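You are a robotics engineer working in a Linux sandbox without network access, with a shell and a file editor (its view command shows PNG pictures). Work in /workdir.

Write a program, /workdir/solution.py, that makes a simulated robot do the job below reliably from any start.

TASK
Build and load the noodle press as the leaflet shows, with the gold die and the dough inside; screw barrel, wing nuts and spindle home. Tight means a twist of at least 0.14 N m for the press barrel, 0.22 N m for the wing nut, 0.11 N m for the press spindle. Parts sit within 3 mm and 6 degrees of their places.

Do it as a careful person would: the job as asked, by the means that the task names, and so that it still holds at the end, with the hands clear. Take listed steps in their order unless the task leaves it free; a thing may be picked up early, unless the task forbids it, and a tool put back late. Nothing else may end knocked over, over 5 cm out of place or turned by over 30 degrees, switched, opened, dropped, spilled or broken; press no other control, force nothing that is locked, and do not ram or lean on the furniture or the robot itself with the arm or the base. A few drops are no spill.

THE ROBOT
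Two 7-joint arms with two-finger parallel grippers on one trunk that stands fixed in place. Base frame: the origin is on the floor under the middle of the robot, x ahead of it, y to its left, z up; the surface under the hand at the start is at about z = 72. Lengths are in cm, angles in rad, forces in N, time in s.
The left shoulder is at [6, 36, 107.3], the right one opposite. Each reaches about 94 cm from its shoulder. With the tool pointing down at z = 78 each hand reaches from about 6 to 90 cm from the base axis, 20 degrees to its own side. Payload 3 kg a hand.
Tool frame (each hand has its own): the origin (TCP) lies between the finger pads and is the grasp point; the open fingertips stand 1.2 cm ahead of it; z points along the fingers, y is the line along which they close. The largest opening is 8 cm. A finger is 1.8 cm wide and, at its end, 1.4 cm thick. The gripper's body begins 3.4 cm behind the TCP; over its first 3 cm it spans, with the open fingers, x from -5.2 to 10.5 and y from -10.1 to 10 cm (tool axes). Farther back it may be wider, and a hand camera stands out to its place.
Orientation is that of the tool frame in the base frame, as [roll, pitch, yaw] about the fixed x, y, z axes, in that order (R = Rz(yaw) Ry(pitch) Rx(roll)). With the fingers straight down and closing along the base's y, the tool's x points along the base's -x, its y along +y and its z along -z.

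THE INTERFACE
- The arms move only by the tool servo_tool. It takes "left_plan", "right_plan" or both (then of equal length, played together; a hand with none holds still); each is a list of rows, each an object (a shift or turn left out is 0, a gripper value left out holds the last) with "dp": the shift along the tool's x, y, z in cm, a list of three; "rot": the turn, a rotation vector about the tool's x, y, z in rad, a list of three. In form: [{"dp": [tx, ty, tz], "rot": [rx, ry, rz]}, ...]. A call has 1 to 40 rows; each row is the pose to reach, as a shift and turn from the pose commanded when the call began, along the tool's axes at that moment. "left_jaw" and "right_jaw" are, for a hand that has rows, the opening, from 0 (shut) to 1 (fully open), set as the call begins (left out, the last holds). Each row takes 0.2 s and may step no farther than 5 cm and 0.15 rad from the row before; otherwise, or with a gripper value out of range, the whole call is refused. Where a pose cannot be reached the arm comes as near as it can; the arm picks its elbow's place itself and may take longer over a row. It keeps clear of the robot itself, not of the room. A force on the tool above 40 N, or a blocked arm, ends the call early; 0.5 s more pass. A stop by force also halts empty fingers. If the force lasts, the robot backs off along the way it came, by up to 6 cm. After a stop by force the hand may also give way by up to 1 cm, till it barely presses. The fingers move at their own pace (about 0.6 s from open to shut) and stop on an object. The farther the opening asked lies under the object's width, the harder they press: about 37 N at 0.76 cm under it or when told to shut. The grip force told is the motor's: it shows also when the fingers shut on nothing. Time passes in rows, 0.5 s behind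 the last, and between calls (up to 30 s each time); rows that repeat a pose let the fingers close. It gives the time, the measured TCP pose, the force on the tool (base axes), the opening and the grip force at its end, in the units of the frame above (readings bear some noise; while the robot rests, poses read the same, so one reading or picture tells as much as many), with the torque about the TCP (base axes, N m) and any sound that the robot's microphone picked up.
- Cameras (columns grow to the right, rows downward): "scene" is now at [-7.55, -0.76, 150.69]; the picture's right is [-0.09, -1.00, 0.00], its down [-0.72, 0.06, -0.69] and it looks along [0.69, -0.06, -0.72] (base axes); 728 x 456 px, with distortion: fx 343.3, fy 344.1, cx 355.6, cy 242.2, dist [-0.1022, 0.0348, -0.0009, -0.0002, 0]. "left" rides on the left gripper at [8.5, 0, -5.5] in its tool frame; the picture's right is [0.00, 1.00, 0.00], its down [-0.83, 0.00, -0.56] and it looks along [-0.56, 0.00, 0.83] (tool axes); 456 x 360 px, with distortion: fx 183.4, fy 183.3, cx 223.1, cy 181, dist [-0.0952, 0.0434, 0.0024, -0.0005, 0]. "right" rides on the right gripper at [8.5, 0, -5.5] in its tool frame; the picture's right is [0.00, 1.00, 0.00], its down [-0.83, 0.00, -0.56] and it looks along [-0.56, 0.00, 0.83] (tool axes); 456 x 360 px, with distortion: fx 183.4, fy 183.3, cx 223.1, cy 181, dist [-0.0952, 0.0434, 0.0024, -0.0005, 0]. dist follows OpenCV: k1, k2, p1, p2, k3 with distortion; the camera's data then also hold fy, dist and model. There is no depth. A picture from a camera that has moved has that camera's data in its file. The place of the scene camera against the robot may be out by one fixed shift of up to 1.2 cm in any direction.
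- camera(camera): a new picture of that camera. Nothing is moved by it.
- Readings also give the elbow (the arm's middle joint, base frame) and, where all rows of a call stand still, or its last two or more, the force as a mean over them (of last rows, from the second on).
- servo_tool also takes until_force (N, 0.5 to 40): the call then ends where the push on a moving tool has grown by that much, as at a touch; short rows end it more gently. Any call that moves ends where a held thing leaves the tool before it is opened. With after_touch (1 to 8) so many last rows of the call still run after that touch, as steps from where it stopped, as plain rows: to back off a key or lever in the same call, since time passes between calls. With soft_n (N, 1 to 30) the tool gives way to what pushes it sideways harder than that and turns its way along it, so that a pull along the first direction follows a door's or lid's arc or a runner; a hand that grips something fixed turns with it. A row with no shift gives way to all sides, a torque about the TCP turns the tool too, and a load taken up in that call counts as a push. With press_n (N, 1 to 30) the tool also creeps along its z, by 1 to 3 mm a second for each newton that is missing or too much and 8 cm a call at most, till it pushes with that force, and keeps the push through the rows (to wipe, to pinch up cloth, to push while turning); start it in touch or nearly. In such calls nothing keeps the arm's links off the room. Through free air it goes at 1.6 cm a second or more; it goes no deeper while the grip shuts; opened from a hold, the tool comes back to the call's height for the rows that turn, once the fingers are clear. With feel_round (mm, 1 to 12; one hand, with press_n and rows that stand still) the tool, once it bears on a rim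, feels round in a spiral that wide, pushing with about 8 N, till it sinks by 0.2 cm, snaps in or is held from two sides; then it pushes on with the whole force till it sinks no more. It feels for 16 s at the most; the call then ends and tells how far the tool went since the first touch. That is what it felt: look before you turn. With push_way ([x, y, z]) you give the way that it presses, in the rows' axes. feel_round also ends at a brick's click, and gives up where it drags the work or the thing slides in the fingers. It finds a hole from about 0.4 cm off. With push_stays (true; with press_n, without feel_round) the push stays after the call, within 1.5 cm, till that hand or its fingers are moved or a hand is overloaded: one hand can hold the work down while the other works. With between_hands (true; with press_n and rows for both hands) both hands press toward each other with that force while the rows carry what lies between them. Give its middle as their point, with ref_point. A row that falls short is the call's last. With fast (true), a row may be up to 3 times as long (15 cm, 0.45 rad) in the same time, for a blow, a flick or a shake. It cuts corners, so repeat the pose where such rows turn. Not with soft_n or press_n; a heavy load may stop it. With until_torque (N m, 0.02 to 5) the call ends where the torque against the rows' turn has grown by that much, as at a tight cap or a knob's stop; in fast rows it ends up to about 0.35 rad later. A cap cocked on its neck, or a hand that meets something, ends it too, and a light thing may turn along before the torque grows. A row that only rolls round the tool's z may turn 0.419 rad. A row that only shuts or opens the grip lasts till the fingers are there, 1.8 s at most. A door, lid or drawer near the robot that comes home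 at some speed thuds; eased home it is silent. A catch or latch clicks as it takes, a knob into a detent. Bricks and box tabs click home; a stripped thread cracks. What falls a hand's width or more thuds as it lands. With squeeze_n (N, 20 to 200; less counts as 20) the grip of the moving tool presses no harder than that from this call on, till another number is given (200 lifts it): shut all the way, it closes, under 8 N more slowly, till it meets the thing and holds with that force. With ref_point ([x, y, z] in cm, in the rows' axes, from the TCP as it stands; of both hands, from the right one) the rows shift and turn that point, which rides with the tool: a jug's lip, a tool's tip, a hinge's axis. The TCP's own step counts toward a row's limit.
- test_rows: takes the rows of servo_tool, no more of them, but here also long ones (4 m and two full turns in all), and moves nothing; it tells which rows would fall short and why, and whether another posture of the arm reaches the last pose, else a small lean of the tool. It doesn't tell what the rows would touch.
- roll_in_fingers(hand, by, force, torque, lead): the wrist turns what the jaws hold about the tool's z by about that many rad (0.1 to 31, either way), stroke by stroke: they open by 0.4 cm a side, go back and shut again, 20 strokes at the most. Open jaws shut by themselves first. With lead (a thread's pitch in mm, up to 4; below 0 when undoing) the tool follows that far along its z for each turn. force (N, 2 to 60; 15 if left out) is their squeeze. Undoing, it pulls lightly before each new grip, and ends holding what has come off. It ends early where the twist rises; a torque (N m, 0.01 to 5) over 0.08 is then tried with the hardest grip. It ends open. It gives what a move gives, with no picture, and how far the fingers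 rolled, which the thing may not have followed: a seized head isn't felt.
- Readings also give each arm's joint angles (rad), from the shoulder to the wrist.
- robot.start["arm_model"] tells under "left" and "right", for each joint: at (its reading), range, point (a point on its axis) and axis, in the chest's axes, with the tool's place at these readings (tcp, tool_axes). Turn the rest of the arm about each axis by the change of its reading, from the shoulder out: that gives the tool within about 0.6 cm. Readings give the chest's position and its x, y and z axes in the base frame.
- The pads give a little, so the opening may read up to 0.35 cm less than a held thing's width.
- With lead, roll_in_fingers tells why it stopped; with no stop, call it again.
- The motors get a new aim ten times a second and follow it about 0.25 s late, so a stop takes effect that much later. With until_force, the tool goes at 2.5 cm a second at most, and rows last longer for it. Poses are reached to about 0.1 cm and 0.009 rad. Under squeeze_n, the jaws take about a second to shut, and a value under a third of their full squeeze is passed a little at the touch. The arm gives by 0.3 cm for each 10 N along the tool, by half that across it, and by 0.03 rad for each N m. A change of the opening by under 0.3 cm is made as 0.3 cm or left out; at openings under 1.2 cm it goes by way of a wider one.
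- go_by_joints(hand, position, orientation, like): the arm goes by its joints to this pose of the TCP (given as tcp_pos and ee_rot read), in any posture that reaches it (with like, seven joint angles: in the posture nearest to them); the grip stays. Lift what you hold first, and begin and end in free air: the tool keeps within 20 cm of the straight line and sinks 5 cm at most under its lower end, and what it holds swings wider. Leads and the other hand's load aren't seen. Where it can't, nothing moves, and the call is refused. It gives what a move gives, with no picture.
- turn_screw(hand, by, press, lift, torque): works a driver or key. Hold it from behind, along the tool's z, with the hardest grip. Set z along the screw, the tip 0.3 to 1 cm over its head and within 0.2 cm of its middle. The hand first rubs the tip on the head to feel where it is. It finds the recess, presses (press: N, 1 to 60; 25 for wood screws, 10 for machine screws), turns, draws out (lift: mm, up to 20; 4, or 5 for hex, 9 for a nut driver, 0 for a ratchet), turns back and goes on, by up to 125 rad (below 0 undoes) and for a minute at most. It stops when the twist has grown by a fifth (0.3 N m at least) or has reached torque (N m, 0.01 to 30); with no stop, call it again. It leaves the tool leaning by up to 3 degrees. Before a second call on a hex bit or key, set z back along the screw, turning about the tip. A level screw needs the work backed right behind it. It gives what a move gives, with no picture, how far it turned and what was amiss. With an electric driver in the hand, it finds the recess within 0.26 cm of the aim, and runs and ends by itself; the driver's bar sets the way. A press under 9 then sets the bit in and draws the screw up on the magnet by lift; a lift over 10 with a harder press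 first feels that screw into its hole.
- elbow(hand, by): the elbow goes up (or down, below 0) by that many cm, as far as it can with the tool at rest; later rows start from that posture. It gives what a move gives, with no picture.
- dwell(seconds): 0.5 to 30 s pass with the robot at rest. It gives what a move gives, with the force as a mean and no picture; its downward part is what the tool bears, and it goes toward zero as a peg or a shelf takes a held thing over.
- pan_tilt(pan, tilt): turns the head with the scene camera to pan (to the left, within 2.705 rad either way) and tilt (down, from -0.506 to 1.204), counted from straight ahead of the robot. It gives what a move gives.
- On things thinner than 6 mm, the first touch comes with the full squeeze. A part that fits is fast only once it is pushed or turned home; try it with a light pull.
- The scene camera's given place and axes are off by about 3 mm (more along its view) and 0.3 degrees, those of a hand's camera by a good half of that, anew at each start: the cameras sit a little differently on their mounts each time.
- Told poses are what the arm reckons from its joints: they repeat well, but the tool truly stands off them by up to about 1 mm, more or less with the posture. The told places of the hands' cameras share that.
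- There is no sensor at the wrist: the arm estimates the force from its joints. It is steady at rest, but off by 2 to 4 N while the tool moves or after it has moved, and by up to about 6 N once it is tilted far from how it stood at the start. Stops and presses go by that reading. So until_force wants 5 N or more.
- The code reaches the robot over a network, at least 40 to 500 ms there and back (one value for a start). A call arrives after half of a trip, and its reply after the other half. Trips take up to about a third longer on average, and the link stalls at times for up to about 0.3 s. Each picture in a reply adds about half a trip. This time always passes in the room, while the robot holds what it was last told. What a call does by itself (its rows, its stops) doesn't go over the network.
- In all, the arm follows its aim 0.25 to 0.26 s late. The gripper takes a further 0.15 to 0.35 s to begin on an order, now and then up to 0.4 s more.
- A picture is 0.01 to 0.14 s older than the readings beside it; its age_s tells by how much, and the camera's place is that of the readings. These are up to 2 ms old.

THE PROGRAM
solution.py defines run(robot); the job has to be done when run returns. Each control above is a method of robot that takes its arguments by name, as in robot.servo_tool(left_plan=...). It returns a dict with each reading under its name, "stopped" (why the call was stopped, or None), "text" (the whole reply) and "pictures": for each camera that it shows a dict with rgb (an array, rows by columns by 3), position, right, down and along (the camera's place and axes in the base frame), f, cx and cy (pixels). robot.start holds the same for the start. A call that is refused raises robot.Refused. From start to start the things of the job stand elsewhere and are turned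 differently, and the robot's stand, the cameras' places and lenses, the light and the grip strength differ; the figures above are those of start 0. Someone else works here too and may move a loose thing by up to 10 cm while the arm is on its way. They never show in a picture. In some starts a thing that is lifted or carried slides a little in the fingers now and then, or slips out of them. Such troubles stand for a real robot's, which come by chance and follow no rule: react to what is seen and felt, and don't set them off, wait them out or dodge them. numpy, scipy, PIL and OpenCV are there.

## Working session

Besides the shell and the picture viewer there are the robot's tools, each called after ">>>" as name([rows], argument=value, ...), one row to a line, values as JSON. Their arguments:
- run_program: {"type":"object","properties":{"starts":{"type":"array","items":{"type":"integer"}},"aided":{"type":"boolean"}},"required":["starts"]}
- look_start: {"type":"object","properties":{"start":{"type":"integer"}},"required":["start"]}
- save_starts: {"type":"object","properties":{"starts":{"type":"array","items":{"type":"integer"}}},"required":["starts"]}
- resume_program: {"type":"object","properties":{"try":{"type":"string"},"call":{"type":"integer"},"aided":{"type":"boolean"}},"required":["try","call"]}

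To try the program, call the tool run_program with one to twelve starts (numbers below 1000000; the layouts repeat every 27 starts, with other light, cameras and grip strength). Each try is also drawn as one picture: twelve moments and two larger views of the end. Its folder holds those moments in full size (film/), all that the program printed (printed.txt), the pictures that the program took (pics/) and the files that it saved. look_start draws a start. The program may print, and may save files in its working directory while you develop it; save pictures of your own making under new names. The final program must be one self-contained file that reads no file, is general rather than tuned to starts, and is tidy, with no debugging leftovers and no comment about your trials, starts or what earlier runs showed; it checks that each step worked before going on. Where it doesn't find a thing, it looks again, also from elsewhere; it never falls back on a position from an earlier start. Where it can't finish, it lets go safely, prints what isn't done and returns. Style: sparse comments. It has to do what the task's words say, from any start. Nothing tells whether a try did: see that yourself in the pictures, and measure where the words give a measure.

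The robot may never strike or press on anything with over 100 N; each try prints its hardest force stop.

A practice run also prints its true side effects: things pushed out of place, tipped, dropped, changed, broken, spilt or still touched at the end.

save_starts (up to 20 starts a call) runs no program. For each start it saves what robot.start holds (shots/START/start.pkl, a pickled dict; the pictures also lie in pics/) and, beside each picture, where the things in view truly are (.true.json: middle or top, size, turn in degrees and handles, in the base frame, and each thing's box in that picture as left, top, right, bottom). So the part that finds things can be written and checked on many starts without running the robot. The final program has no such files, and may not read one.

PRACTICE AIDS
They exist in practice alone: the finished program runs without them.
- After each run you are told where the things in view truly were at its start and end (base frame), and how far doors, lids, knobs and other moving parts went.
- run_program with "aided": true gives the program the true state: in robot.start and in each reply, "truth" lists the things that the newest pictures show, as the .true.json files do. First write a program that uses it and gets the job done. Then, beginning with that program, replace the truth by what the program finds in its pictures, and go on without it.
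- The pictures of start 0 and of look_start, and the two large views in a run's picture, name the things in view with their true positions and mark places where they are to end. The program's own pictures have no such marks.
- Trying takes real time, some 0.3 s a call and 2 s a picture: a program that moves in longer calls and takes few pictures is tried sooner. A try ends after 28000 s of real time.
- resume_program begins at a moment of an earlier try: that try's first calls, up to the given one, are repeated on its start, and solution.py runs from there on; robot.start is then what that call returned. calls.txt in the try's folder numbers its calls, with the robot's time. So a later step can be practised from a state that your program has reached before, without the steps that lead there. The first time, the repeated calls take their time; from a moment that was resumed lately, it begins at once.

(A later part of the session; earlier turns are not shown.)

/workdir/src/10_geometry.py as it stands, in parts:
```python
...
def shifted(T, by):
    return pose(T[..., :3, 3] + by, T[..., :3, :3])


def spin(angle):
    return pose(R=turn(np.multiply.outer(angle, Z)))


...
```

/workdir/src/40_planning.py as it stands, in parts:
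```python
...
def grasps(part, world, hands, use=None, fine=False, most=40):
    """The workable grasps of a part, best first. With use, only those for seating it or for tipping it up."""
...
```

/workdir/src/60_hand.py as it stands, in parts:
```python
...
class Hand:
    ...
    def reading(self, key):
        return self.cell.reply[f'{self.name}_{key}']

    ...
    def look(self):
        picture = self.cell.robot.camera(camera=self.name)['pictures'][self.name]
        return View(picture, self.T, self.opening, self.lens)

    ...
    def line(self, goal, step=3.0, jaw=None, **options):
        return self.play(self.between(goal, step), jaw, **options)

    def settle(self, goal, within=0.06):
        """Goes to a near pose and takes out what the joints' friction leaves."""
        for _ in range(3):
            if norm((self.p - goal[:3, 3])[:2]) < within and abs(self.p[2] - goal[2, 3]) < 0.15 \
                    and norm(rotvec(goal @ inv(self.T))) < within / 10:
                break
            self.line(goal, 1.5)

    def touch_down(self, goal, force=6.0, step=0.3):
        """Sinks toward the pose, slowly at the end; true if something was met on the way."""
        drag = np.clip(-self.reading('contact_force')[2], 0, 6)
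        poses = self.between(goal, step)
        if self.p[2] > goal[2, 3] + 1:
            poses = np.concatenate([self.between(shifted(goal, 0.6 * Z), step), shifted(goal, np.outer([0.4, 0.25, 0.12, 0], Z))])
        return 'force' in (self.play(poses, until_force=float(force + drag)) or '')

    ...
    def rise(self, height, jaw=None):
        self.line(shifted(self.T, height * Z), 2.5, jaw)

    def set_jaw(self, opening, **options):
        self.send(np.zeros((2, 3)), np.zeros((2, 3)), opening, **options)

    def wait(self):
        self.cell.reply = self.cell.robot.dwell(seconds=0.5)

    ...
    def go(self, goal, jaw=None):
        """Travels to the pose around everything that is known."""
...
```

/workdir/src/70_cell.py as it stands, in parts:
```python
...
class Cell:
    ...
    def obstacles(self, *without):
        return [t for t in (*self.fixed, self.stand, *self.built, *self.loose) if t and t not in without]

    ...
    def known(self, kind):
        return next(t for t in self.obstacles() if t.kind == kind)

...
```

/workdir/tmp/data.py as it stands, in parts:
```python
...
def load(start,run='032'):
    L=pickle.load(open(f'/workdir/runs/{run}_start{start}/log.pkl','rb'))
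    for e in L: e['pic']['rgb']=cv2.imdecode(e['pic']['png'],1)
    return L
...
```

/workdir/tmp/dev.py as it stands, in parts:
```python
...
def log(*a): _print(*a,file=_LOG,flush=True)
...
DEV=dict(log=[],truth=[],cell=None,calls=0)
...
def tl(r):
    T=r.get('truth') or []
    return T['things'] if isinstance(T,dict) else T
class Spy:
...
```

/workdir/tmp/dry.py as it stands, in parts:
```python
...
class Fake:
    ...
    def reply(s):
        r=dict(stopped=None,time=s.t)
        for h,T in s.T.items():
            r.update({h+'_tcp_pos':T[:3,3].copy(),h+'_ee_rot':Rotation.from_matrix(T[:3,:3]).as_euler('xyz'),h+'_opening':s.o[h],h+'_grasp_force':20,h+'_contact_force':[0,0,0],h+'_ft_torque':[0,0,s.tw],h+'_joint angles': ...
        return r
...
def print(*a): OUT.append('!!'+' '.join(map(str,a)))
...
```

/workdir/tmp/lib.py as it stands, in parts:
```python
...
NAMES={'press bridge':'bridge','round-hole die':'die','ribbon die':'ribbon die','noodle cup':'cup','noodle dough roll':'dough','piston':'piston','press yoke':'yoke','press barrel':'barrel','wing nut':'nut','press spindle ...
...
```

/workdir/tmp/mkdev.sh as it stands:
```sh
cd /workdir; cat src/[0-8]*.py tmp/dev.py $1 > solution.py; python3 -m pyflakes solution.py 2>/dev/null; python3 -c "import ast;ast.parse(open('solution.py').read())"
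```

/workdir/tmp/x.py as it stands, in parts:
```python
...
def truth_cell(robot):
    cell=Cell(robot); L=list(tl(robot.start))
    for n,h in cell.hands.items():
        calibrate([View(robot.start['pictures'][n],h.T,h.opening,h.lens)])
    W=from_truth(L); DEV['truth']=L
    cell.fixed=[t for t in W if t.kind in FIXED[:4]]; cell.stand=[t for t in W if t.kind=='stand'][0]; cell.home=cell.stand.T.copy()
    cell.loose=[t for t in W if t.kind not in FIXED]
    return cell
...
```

```bash
cd /workdir; grep -h "'dough': \[Hold" runs/035_start11/solution.py runs/036_start10/solution.py | cut -c1-100; grep "grip dough\|held dough\|!! dough" runs/035_start*/log.txt runs/036_start*/log.txt | cut -c6-125
```

```text
    'dough': [Hold(None, (0, 0, 0), 0.8, 2.78, 4.6, 'seat')],
    'dough': [Hold(None, (0, 0, 0.4), 0.1, 2.78, 4.6, 'tip up')],
    'dough': [Hold(None, (0, 0, 0), 0.8, 2.78, 4.6, 'seat')],
    'dough': [Hold(None, (0, 0, 0.4), 0.1, 2.78, 4.6, 'tip up')],
035_start11/log.txt: 400 #176 v36 grip dough 2.65 1.40 [-0.01 -0.01  0.01]
035_start11/log.txt: 401 #178 v37 held dough 0.58 [ 58.45 -23.31  78.49] t8 ERR [ 0.05 -0.21 -0.21] t0 40.31 [-0.12  0.0
035_start11/log.txt: 405 #180 v38 held dough 0.54 [75.61 -5.34 89.53] t0 ERR [ 0.21 -0.14 -0.27] t8 40.21 [-0.03  0.03 -
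035_start14/log.txt: 264 #137 v27 grip dough 2.78 1.00 [0.02 0.03 0.04]
035_start14/log.txt: 265 #139 v28 held dough 0.64 [ 73.89 -31.87  75.13] t6 ERR [-0.11 -0.17 -0.17] t0 41.35 [-0.28 -0. 
035_start14/log.txt: 269 #141 v29 held dough 0.57 [77.1  -2.94 89.59] t8 ERR [-0.1  -0.04 -0.21] t6 41.43 [ 0.18 -0.05  
035_start14/log.txt: 271 #143 v30 held dough 0.58 [77.06 -3.28 89.63] t1 ERR [-0.14  0.02 -0.17] t14 41.12 [ 0.02  0.02 
035_start6/log.txt: 269 #114 v25 grip dough 2.96 0.10 [-0.05 -0.08 -0.02]
035_start6/log.txt: 271 #116 v26 held dough 0.14 [ 64.62 -38.33  77.35] t0 ERR [0.02 0.57 3.75] t0 52.17 [0.49 0.02 0.71
035_start6/log.txt:!! dough: the dough slipped out of the fingers
035_start6/log.txt: 271 #117 v27 held dough 0.20 [ 64.65 -38.73  76.82] t1 ERR [0.05 0.17 3.22] t0 52.88 [-0.4   0.03  0
035_start6/log.txt: 291 #128 v30 grip dough 2.61 2.10 [-0.01  0.02  0.  ]
035_start6/log.txt: 292 #130 v31 held dough 0.52 [ 64.69 -39.05  77.86] t9 ERR [-0.01 -0.25 -0.14] t0 38.82 [-0.21  0.08
035_start6/log.txt: 297 #132 v32 held dough 0.56 [77.38 -3.06 89.48] t0 ERR [ 0.08 -0.16 -0.32] t9 38.71 [-0.06 -0.03  0
035_start9/log.txt: 338 #141 v27 grip dough 2.81 1.00 [-0.05 -0.04  0.03]
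035_start9/log.txt: 340 #143 v28 held dough 0.55 [ 58.28 -31.13  78.5 ] t6 ERR [-0.02 -0.13 -0.1 ] t0 42.70 [-0.11  0.01
035_start9/log.txt: 345 #145 v29 held dough 0.58 [77.44 -2.78 89.58] t1 ERR [ 0.04 -0.08 -0.22] t6 42.58 [0.01 0.   0.03
036_start10/log.txt: 331 #161 v39 grip dough 2.68 1.40 [-0.01 -0.02  0.03]
036_start10/log.txt: 333 #163 v40 held dough 0.60 [ 60.72 -10.1   78.47] t10 ERR [ 0.12 -0.1  -0.23] t0 40.18 [-0.19  0.
036_start10/log.txt: 336 #165 v41 held dough 0.57 [77.24 -3.13 89.68] t1 ERR [ 0.14 -0.13 -0.32] t10 38.48 [-0.04 -0.   
036_start11/log.txt: 380 #166 v32 grip dough 2.65 1.70 [ 0.03 -0.05  0.07]
036_start11/log.txt: 381 #168 v33 held dough 0.59 [ 58.41 -23.31  78.47] t7 ERR [ 0.11 -0.21 -0.23] t0 38.47 [-0.17  0.0
036_start11/log.txt: 385 #170 v34 held dough 0.59 [75.63 -5.45 89.73] t0 ERR [ 0.23 -0.15 -0.17] t7 38.37 [-0.   -0.01 -
036_start16/log.txt: 331 #150 v27 grip dough 2.62 2.20 [-0.02 -0.03  0.03]
036_start16/log.txt: 332 #152 v28 held dough 0.55 [ 68.12 -16.21  78.64] t6 ERR [ 0.22  0.29 -0.06] t0 39.59 [-0.21  0. 
036_start16/log.txt: 337 #154 v29 held dough 0.58 [77.66 -7.8  89.48] t1 ERR [-0.14  0.3  -0.12] t6 36.66 [ 0.05 -0.03  
036_start17/log.txt: 333 #153 v29 grip dough 2.66 2.50 [-0.11 -0.04  0.02]
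036_start17/log.txt: 335 #155 v30 held dough 0.63 [ 60.71 -16.04  78.63] t11 ERR [ 0.11 -0.24 -0.07] t0 41.44 [-0.08 -0.
036_start17/log.txt: 338 #157 v31 held dough 0.49 [77.3  -8.03 89.59] t1 ERR [ 0.1  -0.23 -0.11] t11 40.22 [-0.04 -0.   
036_start2/log.txt: 361 #180 v43 grip dough 2.81 1.00 [ 0.04  0.03 -0.02]
036_start2/log.txt: 362 #182 v44 held dough 0.64 [ 56.9  -30.03  78.25] t17 ERR [ 0.2  -0.13 -0.05] t16 47.69 [-0.1   0.
036_start2/log.txt: 380 #194 v46 grip dough 2.69 1.60 [-0.01 -0.02 -0.05]
036_start2/log.txt: 381 #196 v47 held dough 0.58 [ 61.66 -29.21  78.55] t6 ERR [ 0.06 -0.21 -0.15] t0 43.66 [-0.28  0.03
036_start2/log.txt: 385 #198 v48 held dough 0.59 [75.12 -2.12 89.79] t0 ERR [ 0.12 -0.22 -0.21] t6 40.67 [-0.   -0.02 -0
036_start33/log.txt: 359 #191 v40 grip dough 2.66 1.70 [-0.07  0.03 -0.03]
036_start33/log.txt: 360 #193 v41 held dough 0.43 [ 58.37 -45.85  77.95] t10 ERR [ 0.07 -0.05 -0.15] t0 40.41 [-0.19  0.
036_start33/log.txt: 366 #195 v42 held dough 0.49 [77.54 -3.03 89.71] t7 ERR [ 0.04  0.07 -0.09] t10 40.33 [ 0.06 -0.01 
036_start4/log.txt: 594 #312 v61 grip dough 2.18 12.00 [ 0.03 -0.03  0.07]
036_start4/log.txt: 596 #314 v62 held dough 0.10 [ 73.01 -31.28  78.55] t0 ERR [-0.09  0.32  4.35] t0 43.06 [0.18 0.   0
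036_start4/log.txt:!! dough: the dough slipped out of the fingers
036_start4/log.txt: 596 #315 v63 held dough 0.11 [ 73.02 -31.25  78.55] t0 ERR [-0.08  0.35  4.35] t0 42.98 [0.03 0.01 0
036_start4/log.txt: 610 #326 v66 grip dough 2.82 0.00 [ 0.04 -0.01 -0.04]
036_start4/log.txt: 611 #328 v67 held dough 0.09 [ 73.01 -31.38  78.59] t1 ERR [-0.09  0.22  4.39] t0 43.28 [0.29 0.01 0
036_start4/log.txt:!! dough: the dough slipped out of the fingers
036_start4/log.txt: 611 #329 v68 held dough 0.10 [ 73.02 -31.35  78.58] t1 ERR [-0.08  0.25  4.38] t0 43.35 [0.03 0.01 0
036_start4/log.txt: 626 #340 v71 grip dough 2.75 0.00 [0.02 0.06 0.04]
036_start4/log.txt: 627 #342 v72 held dough 0.09 [ 72.93 -31.39  78.53] t2 ERR [-0.07  0.21  4.33] t0 44.28 [0.28 0.01 0
036_start4/log.txt:!! dough: the dough slipped out of the fingers
036_start4/log.txt: 627 #343 v73 held dough 0.10 [ 72.94 -31.43  78.53] t2 ERR [-0.06  0.17  4.33] t0 44.20 [-0.03  0.  
036_start4/log.txt: 684 #372 v84 grip dough 2.79 0.00 [-0.07  0.03  0.02]
036_start4/log.txt: 686 #374 v85 held dough 0.13 [ 72.87 -31.79  78.69] t10 ERR [-0.03 -0.19  4.49] t0 43.23 [-0.2  -0.0
036_start4/log.txt:!! dough: the dough slipped out of the fingers
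036_start4/log.txt: 686 #375 v86 held dough 0.13 [ 72.86 -31.81  78.69] t11 ERR [-0.04 -0.21  4.49] t0 43.24 [-0.02 -0.0
036_start4/log.txt: 700 #386 v89 grip dough 2.79 0.00 [0.01 0.1  0.03]
036_start4/log.txt: 701 #388 v90 held dough 0.10 [ 72.74 -31.43  78.57] t1 ERR [-0.06  0.17  4.37] t0 43.05 [0.26 0.   0
036_start4/log.txt:!! dough: the dough slipped out of the fingers
036_start4/log.txt: 701 #389 v91 held dough 0.13 [ 72.72 -31.03  77.93] t2 ERR [-0.08  0.57  3.73] t0 49.16 [ 0.39 -0.01
036_start4/log.txt: 753 #418 v102 grip dough 2.82 0.10 [-0.01  0.05  0.01]
036_start4/log.txt: 754 #420 v103 held dough 0.10 [ 72.68 -31.36  78.55] t1 ERR [-0.02  0.24  4.35] t0 43.27 [ 0.32 -0.0
036_start4/log.txt:!! dough: the dough slipped out of the fingers
036_start4/log.txt: 754 #421 v104 held dough 0.10 [ 72.67 -31.35  78.53] t1 ERR [-0.03  0.25  4.33] t0 43.25 [ 0.01 -0.0
036_start4/log.txt: 769 #432 v107 grip dough 2.79 0.10 [-0.05  0.06 -0.06]
036_start4/log.txt: 770 #434 v108 held dough 0.10 [ 72.51 -31.31  78.62] t0 ERR [0.01 0.29 4.42] t0 45.79 [0.4  0.   0.0
036_start4/log.txt:!! dough: the dough slipped out of the fingers
036_start8/log.txt: 451 #172 v38 grip dough 2.81 1.50 [ 0.08 -0.02  0.11]
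036_start8/log.txt: 453 #174 v39 held dough 0.52 [ 85.06 -35.64  77.96] t3 ERR [-0.04 -0.14 -0.14] t0 42.30 [-0.32 -0.01
036_start8/log.txt: 458 #176 v40 held dough 0.61 [73.93  2.9  89.4 ] t3 ERR [ 0.03 -0.1  -0.1 ] t3 42.14 [-0.14 -0.01  0
```

```bash
cd /workdir; cat > tmp/x_d.py <<'E'
def tr(h,name):
    h.look(); return [(t['centre'],t['yaw'],t['tilt']) for t in tl(DEV['last']) if NAMES.get(t['name'])==name]
def jaw(h,ask,**k):
    t0=cell_.reply['time']; o=h.opening; h.set_jaw(ask,**k); a=(cell_.reply['time']-t0,h.opening,h.reading('grasp_force')); h.wait(); b=(h.opening,h.reading('grasp_force')); h.wait()
    return '%.2f>%.2f %.1fs %.2f/%.1f %.2f/%.1f %.2f/%.1f'%(o,ask,*a,*b,h.opening,h.reading('grasp_force'))
def dough_test(cell):
    global cell_; cell_=cell
    h=cell.hands['right']; d=cell.known('dough')
    g=grasps(d,cell.obstacles(d),['right'],'seat')[0]
    h.go(shifted(g.T,5*Z),4.6); c=tr(h,'dough')[0]
    for dl in (0.1,0.13,0.16,0.19,0.22,0.26):
        h.set_jaw(3.7,squeeze_n=200); h.set_jaw(3.12); log('F',jaw(h,h.opening-dl))
    h.set_jaw(4.6)
    T=shifted(g.T,(np.array(c[0])-d.p)*[1,1,0]); h.settle(shifted(T,3*Z)); h.touch_down(T,8,0.45)
    for k in range(5):
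        for rep in range(3):
            h.line(T@spin(0.25*(k-2)),jaw=3.7); h.set_jaw(3.12); f=h.reading('grasp_force')
            log('P',k,f,jaw(h,h.opening-0.19))
        log(tr(h,'dough'))
    h.set_jaw(4.6); h.rise(6)
def run(robot):
    try: dough_test(truth_cell(Spy(robot)))
    except Exception: print(traceback.format_exc()[-1500:])
E
cat tmp/truthcell.py tmp/x_d.py > tmp/x.py; bash tmp/mkdev.sh tmp/x.py
```

```text
(no output)
```

>>> run_program(starts=[33,4,13], aided=true)

```text
start 33: the program ran to its end; ended at 143 s after 118 calls; force stops 0; side effects: none; picture: runs/047_start33/film.png
truly, at the start (base frame, cm): press bridge middle [82.0, 18.5, 74.6], turned -90.0 degrees; round-hole die middle [68.6, 11.6, 73.1], turned -84.0 degrees; noodle cup middle [66.7, -18.4, 74.4], turned 114.0 degrees; noodle dough roll middle [64.6, -38.9, 73.6], turned -96.0 degrees; piston middle [74.7, -29.7, 74.1], turned -58.0 degrees; press yoke middle [64.2, 15.6, 73.8], turned -180.0 degrees; press barrel middle [75.5, -18.2, 75.5], turned -142.0 degrees; wing nut middle [64.0, 5.9, 73.4], turned 12.0 degrees; wing nut middle [59.2, -36.3, 72.8], turned -173.0 degrees; press spindle middle [85.5, -24.4, 74.5], turned -155.0 degrees; ribbon die middle [64.0, 22.0, 73.1], turned -90.0 degrees; press stand middle [77.5, -3.0, 81.7], turned -90.0 degrees; noodle press kit board middle [73.0, -3.0, 73.7], turned -90.0 degrees
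truly, at the end (base frame, cm): press bridge middle [82.0, 18.5, 74.6], turned -90.0 degrees; round-hole die middle [68.6, 11.6, 73.1], turned -84.0 degrees; noodle cup middle [66.7, -18.4, 74.4], turned 114.0 degrees; noodle dough roll middle [64.6, -38.8, 73.6], turned -107.0 degrees; piston middle [74.7, -29.7, 74.1], turned -58.0 degrees; press yoke middle [64.2, 15.6, 73.8], turned -180.0 degrees; press barrel middle [75.5, -18.2, 75.5], turned -142.0 degrees; wing nut middle [64.0, 5.9, 73.4], turned 12.0 degrees; wing nut middle [59.2, -36.3, 72.8], turned -173.0 degrees; press spindle middle [85.5, -24.4, 74.5], turned -155.0 degrees; noodle press kit board middle [73.0, -3.0, 73.7], turned -90.0 degrees; press stand middle [77.5, -3.0, 81.7], turned -90.0 degrees

start 4: the program ran to its end; ended at 135 s after 119 calls; force stops 0; side effects: none; picture: runs/047_start4/film.png
truly, at the start (base frame, cm): press bridge middle [82.0, 13.5, 74.6], turned -90.0 degrees; round-hole die middle [62.4, 0.1, 73.1], turned 101.0 degrees; noodle cup middle [70.8, -41.3, 74.2], turned -74.0 degrees; noodle dough roll middle [73.1, -31.5, 74.2], turned 106.0 degrees; piston middle [56.9, -26.1, 73.8], turned 178.0 degrees; press yoke middle [65.8, 5.4, 73.2], turned -87.0 degrees; press barrel middle [89.0, -11.6, 75.4], turned 101.0 degrees; wing nut middle [87.3, -4.2, 73.4], turned 174.0 degrees; wing nut middle [59.9, -16.1, 73.4], turned -155.0 degrees; press spindle middle [61.8, -8.7, 74.5], turned -58.0 degrees; ribbon die middle [64.0, 17.0, 73.1], turned -90.0 degrees; noodle press kit board middle [73.0, -8.0, 73.7], turned -90.0 degrees; press stand middle [77.5, -8.0, 81.7], turned -90.0 degrees
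truly, at the end (base frame, cm): press bridge middle [82.0, 13.5, 74.6], turned -90.0 degrees; round-hole die middle [62.4, 0.1, 73.1], turned 101.0 degrees; noodle cup middle [70.8, -41.3, 74.2], turned -74.0 degrees; noodle dough roll middle [73.2, -31.5, 74.2], turned 87.0 degrees; piston middle [56.9, -26.1, 73.8], turned 178.0 degrees; press yoke middle [65.8, 5.4, 73.2], turned -87.0 degrees; press barrel middle [89.0, -11.6, 75.4], turned 102.0 degrees; wing nut middle [87.7, -4.2, 73.4], turned 174.0 degrees; wing nut middle [60.2, -16.0, 73.4], turned -155.0 degrees; press spindle middle [61.8, -8.7, 74.5], turned -58.0 degrees; noodle press kit board middle [73.0, -8.0, 73.7], turned -90.0 degrees; press stand middle [77.5, -8.0, 81.7], turned -90.0 degrees; noodle press leaflet middle [106.9, -2.3, 85.3], turned -98.0 degrees

start 13: the program ran to its end; ended at 148 s after 120 calls; force stops 0; side effects: none; picture: runs/047_start13/film.png
truly, at the start (base frame, cm): press bridge middle [80.0, 17.0, 74.1], turned 2.0 degrees; round-hole die middle [89.2, 15.0, 72.8], turned 145.0 degrees; noodle cup middle [73.3, -33.8, 74.4], turned 146.0 degrees; noodle dough roll middle [80.7, -34.1, 74.2], turned -120.0 degrees; piston middle [66.3, -15.1, 74.1], turned 157.0 degrees; press yoke middle [65.9, 17.6, 73.9], turned 94.0 degrees; press barrel middle [63.0, -39.5, 74.9], turned 0.0 degrees; wing nut middle [64.3, -4.9, 73.4], turned -70.0 degrees; wing nut middle [75.6, -23.7, 73.4], turned -139.0 degrees; press spindle middle [61.7, -26.8, 74.5], turned -110.0 degrees; ribbon die middle [64.0, 22.0, 73.1], turned -90.0 degrees; noodle press kit board middle [73.0, -3.0, 73.7], turned -90.0 degrees; press stand middle [77.5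, -3.0, 81.7], turned -90.0 degrees
truly, at the end (base frame, cm): press bridge middle [80.0, 17.1, 74.1], turned 3.0 degrees; round-hole die middle [89.3, 15.0, 72.8], turned 144.0 degrees; noodle cup middle [73.4, -33.8, 74.4], turned 146.0 degrees; noodle dough roll middle [80.8, -34.1, 74.2], turned -137.0 degrees; piston middle [66.4, -15.1, 74.1], turned 157.0 degrees; press yoke middle [66.1, 17.6, 73.9], turned 93.0 degrees; press barrel middle [63.0, -39.5, 74.9], turned 0.0 degrees; wing nut middle [64.4, -4.9, 73.4], turned -70.0 degrees; wing nut middle [75.7, -23.7, 73.4], turned -139.0 degrees; press spindle middle [61.8, -26.8, 74.5], turned -110.0 degrees; noodle press leaflet middle [100.7, -14.9, 85.3], turned -92.0 degrees; press stand middle [77.6, -3.0, 81.7], turned -90.0 degrees; noodle press kit board middle [73.1, -3.0, 73.7], turned -90.0 degrees
```

```bash
cd /workdir; for s in 33 4 13; do echo == $s; cat runs/047_start$s/log.txt; done
```

```text
== 33
F 3.11>3.01 1.0s 3.11/0.0 3.11/0.0 3.11/0.1
F 3.11>2.98 1.0s 3.11/0.1 3.11/0.0 3.11/0.1
F 3.11>2.95 1.0s 3.11/0.2 3.11/0.0 3.11/0.2
F 3.11>2.92 1.0s 3.11/0.1 3.11/0.0 3.11/0.0
F 3.11>2.89 1.1s 2.80/0.0 2.80/0.1 2.80/0.1
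F 3.11>2.85 1.0s 2.80/0.0 2.80/0.1 2.80/0.2
P 0 0.1 3.11>2.92 1.3s 3.11/0.0 3.11/0.0 3.11/0.1
P 0 0.0 3.11>2.92 1.0s 2.83/1.2 2.83/1.1 2.83/0.3
P 0 0.1 3.11>2.92 1.6s 2.83/0.7 2.83/1.2 2.83/1.3
[([64.6, -39.0, 73.6], -94.0, 0)]
P 1 0.1 3.15>2.96 1.5s 2.87/1.3 2.90/1.4 2.90/1.4
P 1 0.0 3.08>2.89 1.0s 2.83/2.0 2.83/2.1 2.83/1.2
P 1 0.0 3.15>2.96 1.6s 2.87/1.1 2.90/0.6 2.90/1.7
[([64.5, -38.7, 73.6], -101.0, 0)]
P 2 0.1 3.08>2.89 1.1s 2.80/0.7 2.80/1.2 2.80/0.4
P 2 0.1 3.11>2.92 1.6s 2.83/0.9 2.83/0.7 2.83/0.9
P 2 0.1 3.15>2.96 1.0s 3.15/0.0 3.15/0.1 3.15/0.0
[([64.6, -38.8, 73.6], -107.0, 0)]
P 3 0.1 3.15>2.96 1.1s 3.15/0.1 3.15/0.0 3.15/0.1
P 3 0.1 3.15>2.96 1.0s 3.15/0.1 3.15/0.1 3.15/0.1
P 3 0.0 3.15>2.96 1.0s 3.15/0.0 3.15/0.1 3.15/0.0
[([64.6, -38.8, 73.6], -107.0, 0)]
P 4 0.0 3.15>2.96 1.1s 3.15/0.0 3.15/0.0 3.15/0.0
P 4 0.0 3.15>2.96 1.1s 3.15/0.1 3.15/0.0 3.15/0.0
P 4 0.0 3.15>2.96 1.1s 3.15/0.1 3.15/0.0 3.15/0.0
[([64.6, -38.8, 73.6], -107.0, 0)]
== 4
F 3.09>2.99 0.9s 3.09/0.1 3.09/0.0 3.09/0.0
F 3.09>2.96 0.9s 3.09/0.1 3.09/0.0 3.09/0.1
F 3.09>2.93 0.9s 3.09/0.1 3.09/0.2 3.09/0.1
F 3.09>2.90 1.0s 2.79/0.1 2.79/0.0 2.79/0.1
F 3.09>2.87 1.0s 2.79/0.0 2.79/0.0 2.79/0.1
F 3.09>2.83 1.0s 2.79/0.1 2.79/0.1 2.79/0.0
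P 0 0.1 3.09>2.90 1.0s 2.82/0.8 2.82/0.9 2.82/0.9
P 0 0.1 3.13>2.94 1.0s 2.86/0.6 2.86/0.5 2.86/1.2
P 0 0.1 3.16>2.97 1.5s 2.86/0.9 2.86/0.8 2.86/0.6
[([73.1, -31.5, 74.2], 106.0, 0)]
P 1 0.1 3.16>2.97 1.0s 2.89/0.0 2.89/0.3 2.89/1.1
P 1 0.1 3.09>2.90 0.9s 2.86/2.4 2.86/2.1 2.82/2.3
P 1 0.0 3.13>2.94 0.9s 2.89/2.0 2.89/2.2 2.89/2.2
[([73.2, -31.5, 74.2], 104.0, 0)]
P 2 0.0 3.09>2.90 0.9s 2.79/1.5 2.79/1.1 2.79/1.0
P 2 0.1 3.09>2.90 1.0s 2.82/0.4 2.82/0.3 2.82/0.3
P 2 0.0 3.13>2.94 1.0s 2.86/0.8 2.86/0.5 2.86/0.5
[([73.1, -31.6, 74.2], 100.0, 0)]
P 3 0.0 3.13>2.94 1.0s 2.86/0.5 2.86/0.3 2.86/0.5
P 3 0.1 3.16>2.97 1.4s 2.89/0.8 2.89/0.8 2.89/0.3
P 3 0.0 3.09>2.90 0.9s 2.79/0.5 2.79/0.7 2.79/0.5
[([73.1, -31.6, 74.2], 95.0, 0)]
P 4 0.0 3.09>2.90 0.9s 2.86/1.9 2.86/2.1 2.86/1.6
P 4 0.0 3.16>2.97 1.4s 2.86/0.6 2.86/0.7 2.86/0.3
P 4 0.0 3.06>2.87 1.5s 2.86/2.2 2.86/3.0 2.86/2.9
[([73.2, -31.5, 74.2], 87.0, 0)]
== 13
F 3.10>3.00 1.0s 3.10/0.0 3.10/0.0 3.10/0.2
F 3.10>2.97 1.1s 3.10/0.0 3.10/0.1 3.10/0.0
F 3.10>2.94 1.0s 3.10/0.0 3.10/0.2 3.10/0.0
F 3.10>2.91 1.6s 2.81/0.0 2.81/0.1 2.81/0.1
F 3.10>2.88 1.6s 2.81/0.1 2.81/0.0 2.81/0.0
F 3.10>2.84 1.1s 2.81/0.1 2.81/0.1 2.81/0.1
P 0 0.0 3.10>2.91 1.0s 2.84/1.3 2.84/1.2 2.84/1.5
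P 0 0.2 3.14>2.95 1.0s 2.84/0.3 2.84/0.1 2.84/0.3
P 0 0.0 3.14>2.95 1.6s 2.87/1.3 2.87/1.4 2.87/0.8
[([80.8, -34.2, 74.2], -118.0, 0)]
P 1 0.0 3.07>2.88 1.5s 2.81/1.2 2.81/1.4 2.81/0.7
P 1 0.0 3.10>2.91 1.5s 2.87/2.5 2.87/3.0 2.87/3.1
P 1 0.0 3.07>2.88 1.1s 2.84/1.4 2.84/3.3 2.84/3.3
[([80.7, -34.2, 74.2], -132.0, 0)]
P 2 0.0 3.14>2.95 1.0s 2.87/1.3 2.87/0.4 2.87/1.2
P 2 0.1 3.17>2.98 1.5s 2.90/1.1 2.90/0.6 2.90/0.8
P 2 0.1 3.10>2.91 1.1s 3.10/0.0 3.10/0.1 3.10/0.0
[([80.7, -34.2, 74.2], -137.0, 0)]
P 3 0.1 3.10>2.91 1.0s 3.10/0.1 3.10/0.0 3.10/0.1
P 3 0.0 3.10>2.91 1.1s 3.10/0.0 3.10/0.1 3.10/0.0
P 3 0.1 3.10>2.91 1.0s 3.10/0.0 3.10/0.1 3.10/0.0
[([80.7, -34.2, 74.2], -137.0, 0)]
P 4 0.1 3.07>2.88 1.0s 2.84/1.7 2.84/1.7 2.84/2.3
P 4 0.4 3.14>2.95 1.5s 2.90/2.5 2.90/2.2 2.90/2.2
P 4 0.5 3.17>2.98 1.0s 2.94/1.7 2.94/2.2 2.94/2.5
[([80.7, -34.1, 74.2], -137.0, 0)]
```

```bash
cd /workdir; cat > tmp/t13.py <<'E'
import glob,re,pickle,collections
C=collections.Counter()
for f in sorted(glob.glob('runs/039_start*/log.txt')+glob.glob('runs/040_start*/log.txt')):
    L=open(f).read().split('\n'); cur=None
    for l in L:
        m=re.search(r' move (\w+) \S+ \[.*?\] t(\d+) (?:y\S+ )?\w+ hold\(\((.*?)\), ([\d.]+), \'(.*?)\'\) (\S+)',l)
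        if m: cur=(m[1],'t%d'%(round(int(m[2])/30)*30),m[4],m[5],'seat' if m[6]=='False' else 'move'); C[cur,'n']+=1
        elif l.startswith('!!') and cur and 'no way' not in l and 'not found' not in l and 'Not done' not in l: C[cur,l.split(':')[1][:40]]+=1
for k in sorted({k for k,_ in C}):
    print(k,{b:v for (a,b),v in C.items() if a==k})
H=collections.Counter()
for f in sorted(glob.glob('runs/040_start*/log.pkl')):
    for e in pickle.load(open(f,'rb')):
        for t in e['truth']:
            if t['name']=='wing nut' and t['centre'][2]<74.5: H[t['tilt'],round(t['foot_top_z'][1]-t['foot_top_z'][0],1),f[9:17]]+=1
A=collections.Counter((a,b) for a,b,c in H); print(sorted(A.items()))
E
python3 tmp/t13.py
```

```text
Traceback (most recent call last):
  File "/workdir/tmp/t13.py", line 8, in <module>
    elif l.startswith('!!') and cur and 'no way' not in l and 'not found' not in l and 'Not done' not in l: C[cur,l.split(':')[1][:40]]+=1
                                                                                                                  ~~~~~~~~~~~~^^^
IndexError: list index out of range
```

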